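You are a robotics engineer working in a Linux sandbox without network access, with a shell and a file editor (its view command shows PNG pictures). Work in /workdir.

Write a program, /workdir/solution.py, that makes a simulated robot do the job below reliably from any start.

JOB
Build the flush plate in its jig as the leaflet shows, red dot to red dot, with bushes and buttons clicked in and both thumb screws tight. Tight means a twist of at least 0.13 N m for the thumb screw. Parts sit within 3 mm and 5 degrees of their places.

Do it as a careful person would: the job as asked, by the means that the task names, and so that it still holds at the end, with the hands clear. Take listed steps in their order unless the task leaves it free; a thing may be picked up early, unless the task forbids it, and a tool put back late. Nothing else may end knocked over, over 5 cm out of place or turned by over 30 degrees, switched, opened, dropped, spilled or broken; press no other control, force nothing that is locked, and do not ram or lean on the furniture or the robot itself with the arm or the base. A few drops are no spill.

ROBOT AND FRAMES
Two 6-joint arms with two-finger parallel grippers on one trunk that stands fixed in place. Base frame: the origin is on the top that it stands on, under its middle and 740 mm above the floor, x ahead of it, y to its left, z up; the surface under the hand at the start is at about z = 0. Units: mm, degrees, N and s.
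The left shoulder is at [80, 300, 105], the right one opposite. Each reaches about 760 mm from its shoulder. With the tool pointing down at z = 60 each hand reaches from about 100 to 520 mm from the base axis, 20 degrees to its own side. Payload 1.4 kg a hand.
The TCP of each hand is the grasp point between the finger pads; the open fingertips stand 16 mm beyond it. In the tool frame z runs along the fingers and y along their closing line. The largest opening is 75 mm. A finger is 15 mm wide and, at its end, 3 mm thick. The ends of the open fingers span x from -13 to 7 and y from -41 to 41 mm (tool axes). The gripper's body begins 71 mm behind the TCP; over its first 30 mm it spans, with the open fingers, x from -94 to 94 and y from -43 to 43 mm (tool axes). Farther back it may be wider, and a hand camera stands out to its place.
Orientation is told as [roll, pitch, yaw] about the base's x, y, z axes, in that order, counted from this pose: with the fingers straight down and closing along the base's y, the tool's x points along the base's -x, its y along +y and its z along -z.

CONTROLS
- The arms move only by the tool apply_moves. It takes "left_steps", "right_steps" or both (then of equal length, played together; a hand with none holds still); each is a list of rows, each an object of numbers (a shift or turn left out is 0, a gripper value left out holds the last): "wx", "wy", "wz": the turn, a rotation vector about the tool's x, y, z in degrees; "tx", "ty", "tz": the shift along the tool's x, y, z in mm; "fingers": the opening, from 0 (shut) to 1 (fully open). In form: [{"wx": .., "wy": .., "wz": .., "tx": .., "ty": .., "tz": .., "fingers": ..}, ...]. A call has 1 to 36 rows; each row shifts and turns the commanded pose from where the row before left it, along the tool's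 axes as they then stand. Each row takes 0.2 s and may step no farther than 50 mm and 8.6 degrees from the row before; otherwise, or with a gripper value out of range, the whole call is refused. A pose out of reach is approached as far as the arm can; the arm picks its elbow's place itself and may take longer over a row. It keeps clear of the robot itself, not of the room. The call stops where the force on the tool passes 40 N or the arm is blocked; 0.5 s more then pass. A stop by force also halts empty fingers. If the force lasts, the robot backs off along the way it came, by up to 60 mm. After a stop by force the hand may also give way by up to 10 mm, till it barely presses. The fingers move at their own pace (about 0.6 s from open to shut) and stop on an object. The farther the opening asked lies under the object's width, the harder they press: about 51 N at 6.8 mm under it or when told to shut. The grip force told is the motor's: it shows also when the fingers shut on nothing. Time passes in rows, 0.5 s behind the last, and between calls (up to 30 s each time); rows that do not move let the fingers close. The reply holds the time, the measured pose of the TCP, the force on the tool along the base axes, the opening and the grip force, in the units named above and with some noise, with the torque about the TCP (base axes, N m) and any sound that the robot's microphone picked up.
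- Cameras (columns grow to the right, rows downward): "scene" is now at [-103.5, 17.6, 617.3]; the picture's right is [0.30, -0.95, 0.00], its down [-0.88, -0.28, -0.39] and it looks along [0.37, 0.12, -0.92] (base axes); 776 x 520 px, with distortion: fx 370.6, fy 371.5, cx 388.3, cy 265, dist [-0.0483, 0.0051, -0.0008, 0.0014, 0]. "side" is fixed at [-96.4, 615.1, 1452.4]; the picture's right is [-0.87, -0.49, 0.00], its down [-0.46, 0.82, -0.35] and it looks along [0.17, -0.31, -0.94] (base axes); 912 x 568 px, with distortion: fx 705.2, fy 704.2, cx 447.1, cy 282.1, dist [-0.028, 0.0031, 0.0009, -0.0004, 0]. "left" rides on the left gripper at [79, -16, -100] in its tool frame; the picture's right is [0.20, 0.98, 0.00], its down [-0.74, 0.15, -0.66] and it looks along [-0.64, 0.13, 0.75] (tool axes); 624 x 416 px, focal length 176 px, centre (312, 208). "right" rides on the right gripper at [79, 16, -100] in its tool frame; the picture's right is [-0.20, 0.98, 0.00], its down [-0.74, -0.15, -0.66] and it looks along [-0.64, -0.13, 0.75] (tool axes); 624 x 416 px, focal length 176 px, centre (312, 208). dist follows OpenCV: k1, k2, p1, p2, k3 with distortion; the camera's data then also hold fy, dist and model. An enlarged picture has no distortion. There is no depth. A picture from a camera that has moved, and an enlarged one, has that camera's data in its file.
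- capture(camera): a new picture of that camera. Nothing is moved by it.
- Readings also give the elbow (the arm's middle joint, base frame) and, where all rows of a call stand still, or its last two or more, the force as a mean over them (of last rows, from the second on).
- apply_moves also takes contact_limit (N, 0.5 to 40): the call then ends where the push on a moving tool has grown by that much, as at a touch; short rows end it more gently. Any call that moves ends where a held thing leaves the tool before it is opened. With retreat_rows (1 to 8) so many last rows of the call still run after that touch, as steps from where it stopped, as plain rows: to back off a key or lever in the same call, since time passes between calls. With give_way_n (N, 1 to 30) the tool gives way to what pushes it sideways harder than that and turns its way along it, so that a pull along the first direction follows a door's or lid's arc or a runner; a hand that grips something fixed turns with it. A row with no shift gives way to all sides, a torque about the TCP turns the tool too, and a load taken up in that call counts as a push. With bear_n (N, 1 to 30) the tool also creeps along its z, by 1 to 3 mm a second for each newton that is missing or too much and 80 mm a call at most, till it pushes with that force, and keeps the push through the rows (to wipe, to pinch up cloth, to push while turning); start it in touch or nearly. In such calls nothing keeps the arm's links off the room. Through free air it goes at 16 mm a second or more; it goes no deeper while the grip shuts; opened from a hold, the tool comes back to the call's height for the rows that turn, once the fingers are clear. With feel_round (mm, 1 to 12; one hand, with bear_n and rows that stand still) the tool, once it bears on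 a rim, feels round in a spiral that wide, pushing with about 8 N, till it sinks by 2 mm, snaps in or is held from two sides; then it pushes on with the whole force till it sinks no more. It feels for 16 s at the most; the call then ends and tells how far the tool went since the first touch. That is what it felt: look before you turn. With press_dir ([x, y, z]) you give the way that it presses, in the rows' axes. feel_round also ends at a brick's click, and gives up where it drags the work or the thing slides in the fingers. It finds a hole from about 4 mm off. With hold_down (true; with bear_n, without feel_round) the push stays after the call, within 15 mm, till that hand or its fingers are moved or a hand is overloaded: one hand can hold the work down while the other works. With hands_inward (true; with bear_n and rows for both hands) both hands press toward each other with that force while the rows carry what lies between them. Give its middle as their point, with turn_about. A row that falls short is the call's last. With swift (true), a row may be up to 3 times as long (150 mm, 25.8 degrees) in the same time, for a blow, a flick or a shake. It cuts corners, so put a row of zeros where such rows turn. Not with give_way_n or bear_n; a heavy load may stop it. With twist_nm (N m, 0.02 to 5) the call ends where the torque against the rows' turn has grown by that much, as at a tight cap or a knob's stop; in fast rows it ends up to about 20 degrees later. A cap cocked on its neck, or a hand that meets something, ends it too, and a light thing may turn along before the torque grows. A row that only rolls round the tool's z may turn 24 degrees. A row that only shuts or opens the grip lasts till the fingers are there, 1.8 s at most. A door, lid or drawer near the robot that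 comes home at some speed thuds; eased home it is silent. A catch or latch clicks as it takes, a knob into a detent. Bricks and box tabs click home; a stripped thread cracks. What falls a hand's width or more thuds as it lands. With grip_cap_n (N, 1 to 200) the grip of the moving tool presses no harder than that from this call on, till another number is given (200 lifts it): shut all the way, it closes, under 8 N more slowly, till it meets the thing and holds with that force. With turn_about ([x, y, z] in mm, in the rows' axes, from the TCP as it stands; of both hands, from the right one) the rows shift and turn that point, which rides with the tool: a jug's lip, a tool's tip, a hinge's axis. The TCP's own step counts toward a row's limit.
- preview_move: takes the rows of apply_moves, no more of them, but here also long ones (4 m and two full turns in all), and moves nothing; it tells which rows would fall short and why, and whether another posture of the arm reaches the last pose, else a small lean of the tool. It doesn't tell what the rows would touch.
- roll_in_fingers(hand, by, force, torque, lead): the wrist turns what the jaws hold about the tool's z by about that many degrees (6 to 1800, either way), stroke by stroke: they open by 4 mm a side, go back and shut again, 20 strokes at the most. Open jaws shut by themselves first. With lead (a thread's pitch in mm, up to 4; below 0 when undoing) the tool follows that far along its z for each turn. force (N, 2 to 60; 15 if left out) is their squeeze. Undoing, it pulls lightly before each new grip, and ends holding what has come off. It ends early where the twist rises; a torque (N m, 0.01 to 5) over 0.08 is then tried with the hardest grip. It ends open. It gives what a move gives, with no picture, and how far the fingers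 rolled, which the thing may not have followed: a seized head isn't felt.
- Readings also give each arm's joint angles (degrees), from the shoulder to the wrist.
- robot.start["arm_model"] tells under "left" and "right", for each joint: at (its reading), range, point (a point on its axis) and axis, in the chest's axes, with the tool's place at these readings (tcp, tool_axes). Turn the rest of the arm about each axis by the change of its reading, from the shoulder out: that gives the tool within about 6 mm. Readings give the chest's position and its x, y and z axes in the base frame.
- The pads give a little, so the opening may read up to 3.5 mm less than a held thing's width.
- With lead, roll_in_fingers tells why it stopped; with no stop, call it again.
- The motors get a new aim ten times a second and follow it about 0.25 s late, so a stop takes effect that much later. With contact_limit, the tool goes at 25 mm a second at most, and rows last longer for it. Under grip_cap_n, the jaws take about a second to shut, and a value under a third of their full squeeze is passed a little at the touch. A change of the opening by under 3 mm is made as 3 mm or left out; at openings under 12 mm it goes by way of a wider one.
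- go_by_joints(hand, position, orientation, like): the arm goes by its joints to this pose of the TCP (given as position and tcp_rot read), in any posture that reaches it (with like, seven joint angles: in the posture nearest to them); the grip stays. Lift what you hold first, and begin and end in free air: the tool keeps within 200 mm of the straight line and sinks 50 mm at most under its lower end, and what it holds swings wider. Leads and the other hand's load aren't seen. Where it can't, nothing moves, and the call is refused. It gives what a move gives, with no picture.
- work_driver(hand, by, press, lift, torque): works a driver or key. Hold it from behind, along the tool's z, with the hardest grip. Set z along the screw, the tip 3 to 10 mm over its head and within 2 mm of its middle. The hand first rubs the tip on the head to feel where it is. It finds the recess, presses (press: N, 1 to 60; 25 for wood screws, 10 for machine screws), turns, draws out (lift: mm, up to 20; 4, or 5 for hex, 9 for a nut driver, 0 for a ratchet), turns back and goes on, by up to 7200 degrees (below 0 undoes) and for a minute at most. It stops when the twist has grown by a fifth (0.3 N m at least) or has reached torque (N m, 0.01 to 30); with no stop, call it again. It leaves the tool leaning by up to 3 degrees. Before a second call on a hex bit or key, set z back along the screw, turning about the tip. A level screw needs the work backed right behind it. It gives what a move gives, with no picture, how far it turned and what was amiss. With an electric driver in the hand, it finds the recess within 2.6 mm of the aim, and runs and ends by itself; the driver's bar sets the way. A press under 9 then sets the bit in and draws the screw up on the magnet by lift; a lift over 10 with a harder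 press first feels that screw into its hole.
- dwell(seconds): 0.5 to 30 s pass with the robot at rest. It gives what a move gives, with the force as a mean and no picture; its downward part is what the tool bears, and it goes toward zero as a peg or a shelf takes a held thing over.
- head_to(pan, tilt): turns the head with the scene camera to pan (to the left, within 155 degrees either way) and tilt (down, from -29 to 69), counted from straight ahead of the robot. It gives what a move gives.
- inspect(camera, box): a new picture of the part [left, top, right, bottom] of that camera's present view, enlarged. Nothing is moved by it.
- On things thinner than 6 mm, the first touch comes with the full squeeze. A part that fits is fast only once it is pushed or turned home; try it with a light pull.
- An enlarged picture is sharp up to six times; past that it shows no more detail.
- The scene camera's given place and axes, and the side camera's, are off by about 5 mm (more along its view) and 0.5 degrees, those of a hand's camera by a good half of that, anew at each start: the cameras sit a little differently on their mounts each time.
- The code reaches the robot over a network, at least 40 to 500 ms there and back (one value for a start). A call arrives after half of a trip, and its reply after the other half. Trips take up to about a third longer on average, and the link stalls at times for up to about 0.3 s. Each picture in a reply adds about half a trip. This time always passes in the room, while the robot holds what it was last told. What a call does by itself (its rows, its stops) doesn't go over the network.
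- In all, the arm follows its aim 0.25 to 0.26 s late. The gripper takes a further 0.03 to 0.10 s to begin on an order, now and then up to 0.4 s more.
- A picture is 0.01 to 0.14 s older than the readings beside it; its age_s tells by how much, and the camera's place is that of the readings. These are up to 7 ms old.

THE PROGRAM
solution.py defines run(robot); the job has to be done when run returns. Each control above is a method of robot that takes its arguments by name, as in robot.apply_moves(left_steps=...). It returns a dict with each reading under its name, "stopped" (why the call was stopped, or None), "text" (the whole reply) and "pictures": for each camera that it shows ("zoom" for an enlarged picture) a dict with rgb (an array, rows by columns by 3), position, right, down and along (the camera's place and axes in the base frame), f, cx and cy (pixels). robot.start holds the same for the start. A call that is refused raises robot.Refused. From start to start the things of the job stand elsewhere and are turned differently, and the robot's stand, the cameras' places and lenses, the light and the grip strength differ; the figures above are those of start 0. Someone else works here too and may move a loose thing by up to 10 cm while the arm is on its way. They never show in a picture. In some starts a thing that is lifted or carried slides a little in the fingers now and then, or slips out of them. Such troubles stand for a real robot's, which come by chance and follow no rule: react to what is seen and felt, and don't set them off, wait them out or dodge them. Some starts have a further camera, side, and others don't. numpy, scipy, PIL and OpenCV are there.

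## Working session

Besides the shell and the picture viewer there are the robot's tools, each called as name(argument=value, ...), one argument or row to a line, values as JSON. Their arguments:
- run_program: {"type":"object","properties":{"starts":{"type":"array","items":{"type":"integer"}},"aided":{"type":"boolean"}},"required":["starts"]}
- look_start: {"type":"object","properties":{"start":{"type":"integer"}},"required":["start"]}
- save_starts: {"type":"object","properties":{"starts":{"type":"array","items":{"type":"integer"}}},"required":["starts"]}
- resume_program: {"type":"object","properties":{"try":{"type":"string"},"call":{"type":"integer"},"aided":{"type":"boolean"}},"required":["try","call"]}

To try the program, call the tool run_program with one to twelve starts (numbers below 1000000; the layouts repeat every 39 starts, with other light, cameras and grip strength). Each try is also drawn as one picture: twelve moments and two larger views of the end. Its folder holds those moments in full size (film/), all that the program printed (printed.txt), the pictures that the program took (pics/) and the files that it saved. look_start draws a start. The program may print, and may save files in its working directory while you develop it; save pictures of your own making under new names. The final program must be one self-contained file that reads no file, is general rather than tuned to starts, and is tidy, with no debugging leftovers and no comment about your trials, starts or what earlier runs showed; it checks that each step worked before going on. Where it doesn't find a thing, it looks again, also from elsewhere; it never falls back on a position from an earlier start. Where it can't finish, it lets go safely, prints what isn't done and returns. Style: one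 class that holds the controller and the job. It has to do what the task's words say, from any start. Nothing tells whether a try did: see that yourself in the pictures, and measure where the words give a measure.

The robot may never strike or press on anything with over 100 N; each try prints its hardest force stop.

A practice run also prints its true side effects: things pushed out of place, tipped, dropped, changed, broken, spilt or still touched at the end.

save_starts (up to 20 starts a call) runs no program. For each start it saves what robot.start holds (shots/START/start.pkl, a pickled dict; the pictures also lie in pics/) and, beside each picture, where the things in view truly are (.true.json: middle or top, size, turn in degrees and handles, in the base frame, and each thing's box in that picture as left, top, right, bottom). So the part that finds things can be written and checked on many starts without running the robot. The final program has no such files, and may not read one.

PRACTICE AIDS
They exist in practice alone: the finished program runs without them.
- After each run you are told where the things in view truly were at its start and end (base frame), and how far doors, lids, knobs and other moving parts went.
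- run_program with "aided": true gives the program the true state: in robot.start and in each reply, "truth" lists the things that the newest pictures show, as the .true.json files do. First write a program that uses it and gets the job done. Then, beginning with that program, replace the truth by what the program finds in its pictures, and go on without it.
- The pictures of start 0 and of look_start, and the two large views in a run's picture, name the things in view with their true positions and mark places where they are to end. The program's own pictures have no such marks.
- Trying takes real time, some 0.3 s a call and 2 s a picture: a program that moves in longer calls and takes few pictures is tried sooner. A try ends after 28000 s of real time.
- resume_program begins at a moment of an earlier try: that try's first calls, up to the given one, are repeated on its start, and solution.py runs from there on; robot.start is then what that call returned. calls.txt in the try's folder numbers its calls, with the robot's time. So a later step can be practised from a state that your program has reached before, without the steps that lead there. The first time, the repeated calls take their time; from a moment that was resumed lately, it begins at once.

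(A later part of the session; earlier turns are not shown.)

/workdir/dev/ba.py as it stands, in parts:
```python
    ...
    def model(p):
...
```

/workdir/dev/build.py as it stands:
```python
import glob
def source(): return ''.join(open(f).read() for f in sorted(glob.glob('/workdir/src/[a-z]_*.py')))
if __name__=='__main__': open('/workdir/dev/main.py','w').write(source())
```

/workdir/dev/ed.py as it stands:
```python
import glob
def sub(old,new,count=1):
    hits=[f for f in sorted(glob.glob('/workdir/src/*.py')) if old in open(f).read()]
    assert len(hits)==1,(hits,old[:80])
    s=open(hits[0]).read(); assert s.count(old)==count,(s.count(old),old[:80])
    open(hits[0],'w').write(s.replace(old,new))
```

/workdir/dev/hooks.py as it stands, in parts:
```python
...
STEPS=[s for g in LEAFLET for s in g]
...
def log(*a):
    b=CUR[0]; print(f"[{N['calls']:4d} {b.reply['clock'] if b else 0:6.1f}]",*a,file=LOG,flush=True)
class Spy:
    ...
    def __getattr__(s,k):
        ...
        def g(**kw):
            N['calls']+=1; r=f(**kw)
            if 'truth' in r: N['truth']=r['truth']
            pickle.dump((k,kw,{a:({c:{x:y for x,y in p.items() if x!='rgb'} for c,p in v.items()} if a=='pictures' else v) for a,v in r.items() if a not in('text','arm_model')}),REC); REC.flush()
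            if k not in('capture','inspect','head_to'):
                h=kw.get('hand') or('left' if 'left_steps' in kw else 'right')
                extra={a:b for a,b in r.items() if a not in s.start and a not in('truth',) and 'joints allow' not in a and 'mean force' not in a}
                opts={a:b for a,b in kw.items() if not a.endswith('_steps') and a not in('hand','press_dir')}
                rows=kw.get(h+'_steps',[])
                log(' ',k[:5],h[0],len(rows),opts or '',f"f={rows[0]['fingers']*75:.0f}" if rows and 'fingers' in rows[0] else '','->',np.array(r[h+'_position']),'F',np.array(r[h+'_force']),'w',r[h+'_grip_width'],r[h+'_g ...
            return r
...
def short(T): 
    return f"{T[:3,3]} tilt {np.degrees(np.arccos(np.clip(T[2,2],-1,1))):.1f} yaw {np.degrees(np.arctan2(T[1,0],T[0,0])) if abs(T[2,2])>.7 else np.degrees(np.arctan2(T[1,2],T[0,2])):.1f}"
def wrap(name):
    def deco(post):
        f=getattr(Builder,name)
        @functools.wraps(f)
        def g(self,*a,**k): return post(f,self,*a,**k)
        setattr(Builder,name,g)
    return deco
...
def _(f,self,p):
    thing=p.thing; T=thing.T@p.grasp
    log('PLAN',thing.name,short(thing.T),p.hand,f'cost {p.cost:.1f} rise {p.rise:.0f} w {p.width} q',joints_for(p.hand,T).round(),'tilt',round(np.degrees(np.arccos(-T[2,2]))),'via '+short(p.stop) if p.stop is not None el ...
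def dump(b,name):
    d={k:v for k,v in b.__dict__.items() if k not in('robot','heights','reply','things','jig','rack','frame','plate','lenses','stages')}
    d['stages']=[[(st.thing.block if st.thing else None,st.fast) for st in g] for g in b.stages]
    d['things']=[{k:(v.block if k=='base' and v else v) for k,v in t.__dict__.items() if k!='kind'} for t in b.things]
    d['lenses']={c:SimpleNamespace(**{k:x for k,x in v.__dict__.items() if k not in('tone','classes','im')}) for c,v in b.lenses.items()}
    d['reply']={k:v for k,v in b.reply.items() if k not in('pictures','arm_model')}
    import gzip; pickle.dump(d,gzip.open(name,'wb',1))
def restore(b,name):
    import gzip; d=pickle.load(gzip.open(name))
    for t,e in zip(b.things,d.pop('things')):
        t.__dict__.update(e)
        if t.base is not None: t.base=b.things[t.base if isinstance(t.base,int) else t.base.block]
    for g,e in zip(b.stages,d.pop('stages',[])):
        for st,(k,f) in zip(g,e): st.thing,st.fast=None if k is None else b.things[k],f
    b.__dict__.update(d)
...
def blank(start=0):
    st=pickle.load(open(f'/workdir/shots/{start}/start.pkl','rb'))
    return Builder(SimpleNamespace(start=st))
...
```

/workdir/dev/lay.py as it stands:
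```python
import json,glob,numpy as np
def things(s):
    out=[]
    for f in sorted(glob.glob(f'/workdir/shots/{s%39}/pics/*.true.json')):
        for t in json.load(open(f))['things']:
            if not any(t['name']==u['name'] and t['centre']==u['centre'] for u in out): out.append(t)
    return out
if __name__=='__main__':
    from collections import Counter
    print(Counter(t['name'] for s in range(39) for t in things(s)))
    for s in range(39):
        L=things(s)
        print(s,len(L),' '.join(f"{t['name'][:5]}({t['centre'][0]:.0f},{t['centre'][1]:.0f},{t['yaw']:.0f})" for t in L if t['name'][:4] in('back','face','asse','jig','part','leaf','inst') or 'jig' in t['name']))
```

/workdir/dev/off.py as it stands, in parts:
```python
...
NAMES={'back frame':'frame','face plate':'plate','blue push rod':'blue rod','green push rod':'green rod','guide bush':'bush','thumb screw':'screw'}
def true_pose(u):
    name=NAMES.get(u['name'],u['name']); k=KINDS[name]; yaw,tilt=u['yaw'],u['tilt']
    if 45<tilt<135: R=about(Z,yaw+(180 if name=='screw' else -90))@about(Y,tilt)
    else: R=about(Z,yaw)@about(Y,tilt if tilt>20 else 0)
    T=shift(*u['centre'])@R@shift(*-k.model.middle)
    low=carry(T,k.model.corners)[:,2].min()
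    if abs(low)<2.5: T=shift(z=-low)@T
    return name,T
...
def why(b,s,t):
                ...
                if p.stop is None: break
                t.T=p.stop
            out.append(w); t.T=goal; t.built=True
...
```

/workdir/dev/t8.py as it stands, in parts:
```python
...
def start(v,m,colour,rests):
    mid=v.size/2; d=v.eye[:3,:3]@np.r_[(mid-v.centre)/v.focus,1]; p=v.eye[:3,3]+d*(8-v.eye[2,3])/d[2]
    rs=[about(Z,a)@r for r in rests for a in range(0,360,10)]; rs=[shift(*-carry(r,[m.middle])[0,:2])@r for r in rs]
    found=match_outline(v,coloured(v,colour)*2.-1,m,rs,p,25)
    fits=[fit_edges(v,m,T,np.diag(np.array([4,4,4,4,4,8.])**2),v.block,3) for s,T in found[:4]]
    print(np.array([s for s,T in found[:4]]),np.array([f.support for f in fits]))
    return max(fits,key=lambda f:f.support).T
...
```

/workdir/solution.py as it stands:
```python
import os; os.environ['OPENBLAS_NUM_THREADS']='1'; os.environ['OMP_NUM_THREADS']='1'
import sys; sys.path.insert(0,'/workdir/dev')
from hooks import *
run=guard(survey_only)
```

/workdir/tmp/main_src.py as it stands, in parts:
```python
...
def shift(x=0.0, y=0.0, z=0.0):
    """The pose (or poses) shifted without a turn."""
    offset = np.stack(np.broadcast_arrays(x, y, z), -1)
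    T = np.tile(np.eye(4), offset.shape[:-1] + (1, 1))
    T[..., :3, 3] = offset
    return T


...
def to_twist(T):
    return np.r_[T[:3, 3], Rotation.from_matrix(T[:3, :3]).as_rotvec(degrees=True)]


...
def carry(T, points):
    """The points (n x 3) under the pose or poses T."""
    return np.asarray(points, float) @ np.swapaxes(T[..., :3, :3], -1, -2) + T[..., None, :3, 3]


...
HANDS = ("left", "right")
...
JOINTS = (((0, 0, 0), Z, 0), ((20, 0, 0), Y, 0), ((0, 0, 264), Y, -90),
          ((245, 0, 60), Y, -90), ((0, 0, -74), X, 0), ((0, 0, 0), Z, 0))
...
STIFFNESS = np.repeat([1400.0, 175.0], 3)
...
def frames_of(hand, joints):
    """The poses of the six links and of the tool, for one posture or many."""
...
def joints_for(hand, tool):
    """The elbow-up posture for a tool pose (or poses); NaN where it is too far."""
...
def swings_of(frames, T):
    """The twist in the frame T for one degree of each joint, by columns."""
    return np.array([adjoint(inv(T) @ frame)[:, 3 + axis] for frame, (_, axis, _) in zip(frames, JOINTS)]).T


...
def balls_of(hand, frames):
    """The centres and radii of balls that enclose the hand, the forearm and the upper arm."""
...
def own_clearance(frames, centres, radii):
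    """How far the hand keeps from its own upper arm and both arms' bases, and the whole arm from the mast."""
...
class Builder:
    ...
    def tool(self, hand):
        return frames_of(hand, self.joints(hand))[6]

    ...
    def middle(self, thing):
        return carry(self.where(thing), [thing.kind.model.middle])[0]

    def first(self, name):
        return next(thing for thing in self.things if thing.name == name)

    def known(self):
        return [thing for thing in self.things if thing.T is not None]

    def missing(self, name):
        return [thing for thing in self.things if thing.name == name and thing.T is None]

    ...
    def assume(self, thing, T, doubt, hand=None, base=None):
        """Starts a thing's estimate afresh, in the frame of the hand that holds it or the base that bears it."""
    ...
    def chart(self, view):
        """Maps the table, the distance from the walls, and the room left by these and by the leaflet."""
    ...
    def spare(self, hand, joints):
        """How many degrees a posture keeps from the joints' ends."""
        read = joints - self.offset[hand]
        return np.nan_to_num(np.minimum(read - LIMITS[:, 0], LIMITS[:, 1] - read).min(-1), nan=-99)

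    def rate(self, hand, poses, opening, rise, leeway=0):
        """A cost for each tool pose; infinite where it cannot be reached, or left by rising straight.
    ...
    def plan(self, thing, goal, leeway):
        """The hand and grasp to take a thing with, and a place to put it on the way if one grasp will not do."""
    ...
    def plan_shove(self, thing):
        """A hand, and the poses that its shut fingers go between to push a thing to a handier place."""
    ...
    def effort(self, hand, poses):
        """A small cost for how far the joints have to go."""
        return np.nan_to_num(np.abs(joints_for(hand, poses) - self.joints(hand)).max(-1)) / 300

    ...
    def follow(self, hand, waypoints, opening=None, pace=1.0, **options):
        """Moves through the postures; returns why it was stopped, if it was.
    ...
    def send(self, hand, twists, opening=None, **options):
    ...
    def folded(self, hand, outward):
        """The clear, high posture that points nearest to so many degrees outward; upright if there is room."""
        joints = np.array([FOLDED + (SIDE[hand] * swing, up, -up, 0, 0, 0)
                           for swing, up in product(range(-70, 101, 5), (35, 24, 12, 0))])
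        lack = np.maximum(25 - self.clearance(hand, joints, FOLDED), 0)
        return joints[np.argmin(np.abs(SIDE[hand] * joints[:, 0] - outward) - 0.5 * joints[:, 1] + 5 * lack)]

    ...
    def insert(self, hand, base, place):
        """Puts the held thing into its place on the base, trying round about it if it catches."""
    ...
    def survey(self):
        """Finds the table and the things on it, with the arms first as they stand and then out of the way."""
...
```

```bash
cd /workdir && cat > tmp/e3.py <<'E'
import sys; sys.path.insert(0,'/workdir/dev')
from ed import sub
sub('''def finger_lines(side, opening):''','''def pressing(hand, joints, force):
    """The posture to aim for, so that the soft joints push the tool straight down with that force."""
    frames = frames_of(hand, joints)
    levers = [np.cross(frame[..., :3, axis], (frames[6] - frame)[..., :3, 3])[..., Z]
              for frame, (_, axis, _) in zip(frames, JOINTS)]
    return joints - force * np.stack(levers, -1) / STIFFNESS


def finger_lines(side, opening):''')
sub('''        """Pushes straight down on what the tool touches, by aiming each joint as far as its stiffness asks."""
        joints = self.joints(hand)
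        levers = swings_of(frames_of(hand, joints), shift(*self.tool(hand)[:3, 3]))[Z] * np.degrees(1)
        return self.follow(hand, [joints - force * levers / STIFFNESS], pace=20)
''','''        """Pushes straight down on what the tool touches; returns why it cannot, if so."""
        return self.follow(hand, [pressing(hand, self.joints(hand), force)], pace=20, whole=force > 0)
''')
sub('''    def follow(self, hand, waypoints, opening=None, pace=1.0, **options):
        """Moves through the postures; returns why it was stopped, if it was.

        The command leads each joint by its friction, in the way that it moves.
        """''','''    def follow(self, hand, waypoints, opening=None, pace=1.0, whole=False, **options):
        """Moves through the postures; returns why it was stopped, if it was.

        The command leads each joint by its friction, in the way that it moves.
        With whole, a move that the arm cannot finish is not begun.
        """''')
sub('''        stopped = self.send(hand, [to_twist(step) for step in inv(poses[:-1]) @ poses[1:]], opening, **options)
''','''        rows = rows_of([to_twist(step) for step in inv(poses[:-1]) @ poses[1:]])
        if whole and "fall short" in self.robot.preview_move(**{hand + "_steps": rows})["text"]:
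            return "out of reach"
        stopped = self.send(hand, rows, opening, **options)
''')
sub('''        rows = norm(steps[:, :3, 3], axis=1) / 42, turns / 7.8, np.abs(np.diff(path, axis=0)).max(1) / 8
        along = np.r_[0, np.cumsum(np.max(rows, 0))] / pace''','''        shares = norm(steps[:, :3, 3], axis=1) / 42, turns / 7.8, np.abs(np.diff(path, axis=0)).max(1) / 8
        along = np.r_[0, np.cumsum(np.max(shares, 0))] / pace''')
sub('''    def send(self, hand, twists, opening=None, **options):
        rows = []
        for twist in twists:
            parts = int(max(norm(twist[:3]) / 49.5, norm(twist[3:]) / 8.55)) + 1
            rows += [dict(zip(("tx", "ty", "tz", "wx", "wy", "wz"), (twist / parts).tolist())) for _ in range(parts)]
''','''    def send(self, hand, rows, opening=None, **options):
''')
sub('''        self.send(hand, [np.zeros(6)], opening, **options)''','''        self.send(hand, rows_of([np.zeros(6)]), opening, **options)''')
sub('''def pressing(hand, joints, force):''','''def rows_of(twists):
    """The rows for these steps of a tool, split where they are too long."""
    rows = []
    for twist in twists:
        parts = int(max(norm(twist[:3]) / 49.5, norm(twist[3:]) / 8.55)) + 1
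        rows += [dict(zip(("tx", "ty", "tz", "wx", "wy", "wz"), (twist / parts).tolist())) for _ in range(parts)]
    return rows


def pressing(hand, joints, force):''')
sub('''        costs = np.array([self.rate(hand, shift(z=2) @ thing.T @ tips, opening, 10, 1)
                          + self.effort(hand, thing.T @ tips) for hand in HANDS])''','''        costs = np.array([self.rate(hand, shift(z=2) @ thing.T @ tips, opening, 10, 1)
                          + self.effort(hand, thing.T @ tips) + self.strain(hand, thing.T @ tips) for hand in HANDS])''')
sub('''    def stair(self, hand, T, low, high):''','''    def strain(self, hand, poses):
        """A cost for how far the joints yield, and whether they can be aimed, when pressing hard in these poses."""
        joints = np.nan_to_num(joints_for(hand, poses))
        aims = pressing(hand, joints, 26)
        frames = frames_of(hand, aims - self.offset[hand])
        cramped = (self.spare(hand, aims) < 0) | (own_clearance(frames, *balls_of(hand, frames)) < 5)
        return np.abs(aims - joints).max(-1) / 20 + 5 * cramped

    def stair(self, hand, T, low, high):''')
E
python3 tmp/e3.py
sed -i "s/'via '+short(p.stop) if/'via '+short(p.stop[1]) if/" dev/hooks.py
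sed -i "s/t.T=p.stop$/t.T=p.stop[1]/" dev/off.py
python3 - <<'E'
s=open('/workdir/dev/hooks.py').read()
s=s.replace("def dump(b,name):\n    d=","""@wrap('shove')
def _(f,self,p):
    thing=p.thing; log('SHOVE',thing.name,short(thing.T),p.hand,f'cost {p.cost:.1f} q',joints_for(p.hand,p.start).round(),'tilt',round(np.degrees(np.arccos(-p.start[2,2]))),p.start[:3,3],'->',p.end[:3,3]); f(self,p); log('SHOVED',short(thing.T) if thing.T is not None else None)
def dump(b,name):
    d=""",1)
s=s.replace("if k not in('capture','inspect','head_to'):","if k=='preview_move':\n                if 'every row' not in r['text']: log('  PREVIEW',r['text'][:120])\n            elif k not in('capture','inspect','head_to'):")
open('/workdir/dev/hooks.py','w').write(s)
E
cd tmp && cat > q2.py <<'E'
import sys; sys.path.insert(0,'/workdir/dev')
from hooks import *
q=np.array([-20,-10,130,55,10,30.]); h='left'
T=frames_of(h,q)[6]
print(pressing(h,q,26), q-26*swings_of(frames_of(h,q), shift(*T[:3,3]))[Z]*np.degrees(1)/STIFFNESS)
E
python3 q2.py; time python3 ../dev/off.py 3 1 2>&1 | tail
```

```text
[-20.   -6.7 134.2  52.5   8.9  30.7] [-20.   -6.7 134.2  52.5   8.9  30.7]
3 [295. 180.] fra:l2 bus:l1 bus:l2 blu:r9r6 gre:l7 roc:r5l1 roc:r4 spr:l1 spr:l1 spr:r1 spr:r1 pla:l6 scr:l5 scr:l7l4 lar:l1 sma:l2
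1 [295. 280.] fra:l2 bus:l0 bus:l2 blu:r9l4 gre:r11l4 roc:r4l1 roc:l10l1 spr:l0 spr:l0 spr:l0 spr:l1 pla:l7 scr:r7l2 scr:l7r3 lar:l1 sma:l2
real	0m17.626s
user	0m17.610s
sys	0m0.218s
```

```bash
cd /workdir && ls runs/038_start3/*.pkl runs/038_start1/*.pkl | head -30 | tr '\n' ' '; cat > dev/off2.py <<'E'
import sys; sys.path.insert(0,'/workdir/dev')
from off import *
import glob
def load(run):
    s=int(run.split('start')[1]); b=blank(s%39)
    f=glob.glob(f'/workdir/runs/{run}/survey.pkl') or sorted(glob.glob(f'/workdir/runs/{run}/c[0-9]*.pkl'),key=lambda f:int(f.split('/c')[-1][:-4]))
    restore(b,f[0])
    if b.walls is None:
        view=b.lenses['scene']; g,n=b.green.copy(),b.not_green.copy()
        view.eye=b.eye(view); view.classes=np.zeros(view.size[::-1],int); cov=b.covered; b.covered=lambda v,a:np.ones(view.size[::-1],bool); b.chart(view); del b.covered
        b.rest={h:b.folded(h,PARKING[0]) for h in HANDS}
    for u in things(s):
        if NAMES.get(u['name'],u['name']) not in KINDS: continue
        name,T=true_pose(u); mid=carry(T,[KINDS[name].model.middle])[0]
        if b.missing(name) and not any(t.name==name and norm(b.middle(t)-mid)<25 for t in b.known()): b.assume(b.missing(name)[0],T,(1,)*6)
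    return s,b
def simulate(s,b):
    out=[]
    for n,(name,base,place) in enumerate(STEPS):
        base=b.first(base); goal=base.T@place
        c=[t for t in b.known() if t.name==name and not t.built]
        if not c: out.append(name[:3]+'?'); continue
        w=name[:3]+':'
        for _ in range(5):
            for lee in(0,1):
                p=min((b.plan(t,goal,lee) for t in c),key=lambda p:p.cost)
                if p.cost<np.inf: break
            t=p.thing
            if p.cost==np.inf:
                why(b,s,t); t0=time.time(); q=b.plan_shove(t)
                if q.cost==np.inf: w+='FAIL'; break
                d=(q.end-q.start)[:3,3]; print('  SHOVE',t.name,q.hand,f'{q.cost:.1f}',q.start[:3,3],d,'tilt',round(np.degrees(np.arccos(-q.start[2,2]))),joints_for(q.hand,q.start).round(),f'{time.time()-t0:.0f}s')
                t.T=shift(*d*(1-12/norm(d)))@t.T; w+='S'; continue
            w+=f"{p.hand[0]}{p.cost:.0f}"+'*'*lee
            if p.stop is None: break
            t.T=p.stop[1]
        out.append(w); t.T=goal; t.built=True
    print(s%39,b.jig.T[:2,3].round(),' '.join(out),flush=True)
if __name__=='__main__':
    for run in sys.argv[1:]: simulate(*load(run))
E
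cd tmp; (python3 ../dev/off2.py 038_start3 039_start86 039_start87 039_start93 039_start94 039_start97 > a.txt 2>&1 &  python3 ../dev/off2.py 039_start100 039_start102 039_start104 039_start107 039_start109 039_start114 > b.txt 2>&1; wait); cat a.txt b.txt | cut -c1-260
```

```text
runs/038_start1/c169.pkl runs/038_start1/c275.pkl runs/038_start1/c357.pkl runs/038_start1/c37.pkl runs/038_start1/c400.pkl runs/038_start1/c446.pkl runs/038_start1/c472.pkl runs/038_start1/c495.pkl runs/038_start1/c533.pkl runs/038_start1/c558.pkl runs/038_start1/c578.pkl runs/038_start1/c60.pkl runs/038_start1/c601.pkl runs/038_start1/c647.pkl runs/038_start1/c87.pkl runs/038_start1/crash.pkl runs/038_start1/rec.pkl runs/038_start3/c142.pkl runs/038_start3/c193.pkl runs/038_start3/c216.pkl runs/038_start3/c258.pkl runs/038_start3/c28.pkl runs/038_start3/c284.pkl runs/038_start3/c313.pkl runs/038_start3/c340.pkl runs/038_start3/c370.pkl runs/038_start3/c402.pkl runs/038_start3/c419.pkl runs/038_start3/c445.pkl runs/038_start3/c470.pkl 3 [296. 180.] fra:l2 bus:l1 bus:l3 blu:r8r6 gre:l7 roc:r7l1 roc:r4 spr:l1 spr:l1 spr:r1 spr:r1 pla:l6 scr:l6 scr:l7l2 lar:l1 sma:l2
8 [300. 172.] fra:l2 bus:l1 bus:l1 blu:r12r6 gre:r8l4 roc:r8l1 roc:r5 spr:l1 spr:l1 spr:r1 spr:l1 pla:l2 scr:r7r5 scr:r9r4 lar:l4 sma:r2
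9 [191. 186.] fra:l2 bus:l1 bus:l7 blu:r10 gre:l16l5 roc:l7 roc:r11*r2 spr:l1 spr:l1 spr:l1 spr:r1 pla:l4 scr:r8l6 scr:r7r2 lar:l2 sma:r2
WHY 93 small button [409.  70.   8.] tilt 0.3 yaw 90.3 room 105.0  l r=418 spare 46 n56 clear 56 tight -8.1 over 63 all 0 r r=509 spare 52 n20 clear 56 tight -8.8 over 58 all 0
  SHOVE small button left 2.4 [410.8 125.   19. ] [  -1.2 -125.     0. ] tilt 30 [-20.  28.  95.  55. -30. -84.] 0s
15 [297. 176.] fra:l2 bus:l1 bus:r1 blu:l7l5 gre:r7l4 roc:l4 roc:r6 spr:l1 spr:l1 spr:r1 spr:l1 pla:l6l0 scr:l5 scr:r7r4 lar:l3 sma:Sr2
16 [292. 285.] fra:l2 bus:l0 bus:r5l1 blu:l8 gre:r7l6 roc:l4 roc:l5 spr:l0 spr:l0 spr:l1 spr:l1 pla:l6 scr:l7l4 scr:r9l3 lar:l3 sma:l2
WHY 97 screw [261. 102.  11.] tilt 90.3 yaw 145.5 room 310.0  l r=282 spare 49 n209 clear 126 tight -12.6 over 45 all 0 r r=449 spare 42 n320 clear 141 tight -8.3 over 45 all 0
  SHOVE screw left 1.8 [274.8 107.9  19. ] [-86.   -0.5   0. ] tilt 16 [-35.   8. 121.  40. -11.   5.] 0s
19 [294. 282.] fra:l2 bus:l1 bus:l11* blu:r9l4 gre:l8 roc:r4l1 roc:r6l1 spr:l0 spr:l1 spr:l1 spr:l1 pla:l10 scr:l11l3 scr:Sl6 lar:l1 sma:l2
WHY 100 plate [715. 394.   7.] tilt 0.0 yaw -116.7 room 240.0  l r=662 spare -4 r r=955 spare -99
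  SHOVE plate left 8.4 [710.5 391.6  18.2] [-130.8   75.4   -0.1] tilt 46 [  7.  61.  47.  26.  -8. -54.] 1s
22 [407. 201.] fra:l3 bus:l1 bus:l1 blu:r14l7 gre:l11l5 roc:l3 roc:l4 spr:l1 spr:l1 spr:l1 spr:l1 pla:Sl4 scr:l7l2 scr:r8r4 lar:l6l1 sma:l3
WHY 102 blue rod [136. 281.   6.] tilt 81.0 yaw -96.0 room 425.0  l r=78 spare 26 n582 clear -5 tight 4.7 over 51 all 0 r r=586 spare 66 n99 clear -10 tight 3.4 over 8 all 0
  SHOVE blue rod left 4.7 [133.4 295.9  16.8] [  23.4 -122.8   -0.1] tilt 36 [-32.  -5. 145.  67.  24.  53.] 6s
24 [290. 285.] fra:l3 bus:l1 bus:l1 blu:Sl6 gre:l8 roc:l1 roc:l11l2 spr:l0 spr:l1 spr:l1 spr:l1 pla:l6 scr:r7l2 scr:r7l5 lar:l3 sma:r7
WHY 104 bush [ 613. -731.    9.] tilt 0.6 yaw 0.2 room 104.0  l r=1170 spare -99 r r=701 spare 20 n8 clear 39 tight 10.9 over -27 all 0
  SHOVE bush right 13.0 [ 626.2 -714.2   15.2] [-79.5 -48.2  -0. ] tilt 48 [-37.  69.  40.  25.  16. 105.] 1s
WHY 104 bush [ 544. -773.    9.] tilt 0.6 yaw 0.2 room 176.0  l r=1177 spare -99 r r=677 spare 35 n24 clear 119 tight 10.9 over -9 all 0
  SHOVE bush right 9.0 [ 554.8 -773.6   16.7] [-103.9   69.5   -0.1] tilt 51 [-44.  63.  49.  18. -14. -76.] 1s
WHY 104 small button [ 494. -651.    8.] tilt 0.8 yaw 46.6 room 98.0  l r=1045 spare -99 r r=558 spare -99
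  SHOVE small button right 3.8 [ 509.1 -691.2   19.1] [-48.2 124.   -0.1] tilt 31 [-41.  57.  49.  46. -13. -71.] 1s
26 [ 304. -313.] fra:r3 bus:r1 bus:SSr3 blu:r6 gre:r5 roc:r3 roc:r3 spr:r0 spr:r0 spr:r0 spr:r0 pla:r3 scr:r5 scr:r10r4 lar:r1 sma:Sr1
29 [291. 285.] fra:l2 bus:l2 bus:l7 blu:l8l6 gre:l1 roc:l3 roc:l10l1 spr:l0 spr:l0 spr:l1 spr:l1 pla:l8 scr:r7l5 scr:l9l4 lar:l1 sma:l2
WHY 109 bush [127. 266.   9.] tilt 0.0 yaw 66.0 room 425.0  l r=75 spare 22 n947 clear 19 tight 12.5 over 12 all 0 r r=570 spare 65 n152 clear -6 tight 11.1 over 6 all 0
  SHOVE bush left 11.8 [131.3 241.2  18.6] [ 0.3 25.   0. ] tilt 31 [-38.   6. 136.  68.   8.  35.] 11s
WHY 109 bush [127. 279.   9.] tilt 0.0 yaw 66.0 room 423.0  l r=70 spare 21 n918 clear 15 tight 12.5 over 5 all 0 r r=583 spare 61 n131 clear -7 tight 11.1 over -4 all 0
  SHOVE bush left 13.6 [130.7 251.7  17.4] [-1.9 24.9  0. ] tilt 37 [-47.   6. 138.  69.  17.  49.] 12s
WHY 109 bush [126. 292.   9.] tilt 0.0 yaw 66.0 room 421.0  l r=67 spare 21 n907 clear 14 tight 12.5 over 4 all 0 r r=596 spare 58 n88 clear -10 tight 11.1 over -9 all 0
WHY 109 large button [607. 205.   7.] tilt 2.6 yaw 85.7 room 53.0  l r=555 spare -99 r r=744 spare -99
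  SHOVE large button left 8.4 [626.3 138.1  18.4] [-9.9 21.9  0. ] tilt 40 [-20.  54.  55.  36.  22.  28.] 2s
WHY 109 large button [602. 216.   7.] tilt 2.6 yaw 85.7 room 60.0  l r=548 spare -99 r r=748 spare -99
  SHOVE large button left 8.9 [581.8 148.7  18.4] [ 4.6 24.6  0.1] tilt 40 [-22.  47.  67.  39.  31.  45.] 3s
WHY 109 large button [604. 229.   7.] tilt 2.6 yaw 85.7 room 55.0  l r=549 spare -99 r r=759 spare -99
  SHOVE large button left 9.7 [569.8 162.5  18.3] [10.8 22.5  0.1] tilt 30 [ -28.   50.   68.   52.   29. -110.] 3s
WHY 109 large button [610. 241.   8.] tilt 2.6 yaw 85.7 room 50.0  l r=553 spare -99 r r=771 spare -99
  SHOVE large button left 10.4 [569.7 172.4  17.6] [12.8 21.5  0.1] tilt 40 [-30.  63.  49.  68.  40. -91.] 3s
WHY 109 large button [616. 252.   8.] tilt 2.6 yaw 85.7 room 40.0  l r=559 spare -99 r r=784 spare -99
  SHOVE large button left 11.9 [598.4 185.7  18.3] [ 4.6 24.6  0.1] tilt 26 [-21.  53.  59.  49.  17. -74.] 5s
31 [299. 275.] fra:l2 bus:l2 bus:SSFAIL blu:l10l6 gre:r7l6 roc:r5l1 roc:r6 spr:l1 spr:l1 spr:l1 spr:l1 pla:l6 scr:r7l2 scr:r5 lar:SSSSS sma:l2
WHY 114 screw [ 255. -232.   11.] tilt 89.7 yaw 4.0 room 260.0  l r=566 spare 32 n111 clear 52 tight -10.4 over 44 all 0 r r=206 spare 40 n175 clear 92 tight 2.2 over 64 all 0
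  SHOVE screw right 0.8 [ 229.5 -231.3   18.7] [35.5 -6.3  0. ] tilt 20 [-10. -22. 153.  47.  20. -95.] 5s
36 [246. 229.] fra:l2 bus:l1 bus:r1 blu:r16* gre:r6 roc:l3 roc:r4 spr:l1 spr:l1 spr:l1 spr:l1 pla:l3 scr:l9l2 scr:Sr7r2 lar:l2 sma:l2
```

```bash
cd /workdir && tail -n 2 runs/038_*/printed.txt; for d in runs/038_*; do ls $d/pics | wc -l; stat -c '%y' $d/main_src.py $d/log.txt; done; nproc
```

```text
==> runs/038_start1/printed.txt <==
KeyError('too many setbacks')
cpu 114 calls 1174

==> runs/038_start3/printed.txt <==
KeyError('too many setbacks')
cpu 59 calls 775

==> runs/038_start4/printed.txt <==
The flush plate is built.
cpu 73 calls 791

==> runs/038_start5/printed.txt <==
The flush plate is built.
cpu 56 calls 826
796
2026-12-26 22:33:50.805467176 +0000
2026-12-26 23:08:34.859705958 +0000
548
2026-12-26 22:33:50.100188465 +0000
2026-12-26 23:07:08.775703297 +0000
600
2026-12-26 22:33:51.628190799 +0000
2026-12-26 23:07:42.461622669 +0000
604
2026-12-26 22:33:51.892968169 +0000
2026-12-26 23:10:13.003105167 +0000
2
```

```bash
cd /workdir && for d in runs/039_*; do echo $d $(ls $d/pics | wc -l) $(stat -c '%y' $d/main_src.py | cut -c12-19) $(stat -c '%y' $d/log.txt | cut -c12-19) $(tail -n1 $d/printed.txt); done
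```

```text
runs/039_start100 48 23:23:02 23:25:31 cpu 27 calls 28
runs/039_start102 158 23:22:44 23:27:26 cpu 59 calls 97
runs/039_start104 124 23:22:44 23:26:27 cpu 40 calls 75
runs/039_start107 58 23:23:03 23:25:57 cpu 31 calls 37
runs/039_start109 138 23:22:43 23:27:11 cpu 52 calls 87
runs/039_start114 58 23:22:27 23:24:23 cpu 21 calls 33
runs/039_start115 190 23:22:26 23:27:39 cpu 47 calls 133
runs/039_start86 60 23:23:01 23:26:06 cpu 35 calls 39
runs/039_start87 74 23:22:45 23:26:20 cpu 32 calls 58
runs/039_start93 60 23:22:27 23:25:44 cpu 37 calls 39
runs/039_start94 58 23:22:26 23:25:23 cpu 30 calls 37
runs/039_start97 110 23:23:03 23:26:55 cpu 42 calls 73
```

```bash
cd /workdir && cp dev/head.txt solution.py; echo "run=guard(full)" >> solution.py; cp -r src tmp/src_bak3
```

```text
(no output)
```

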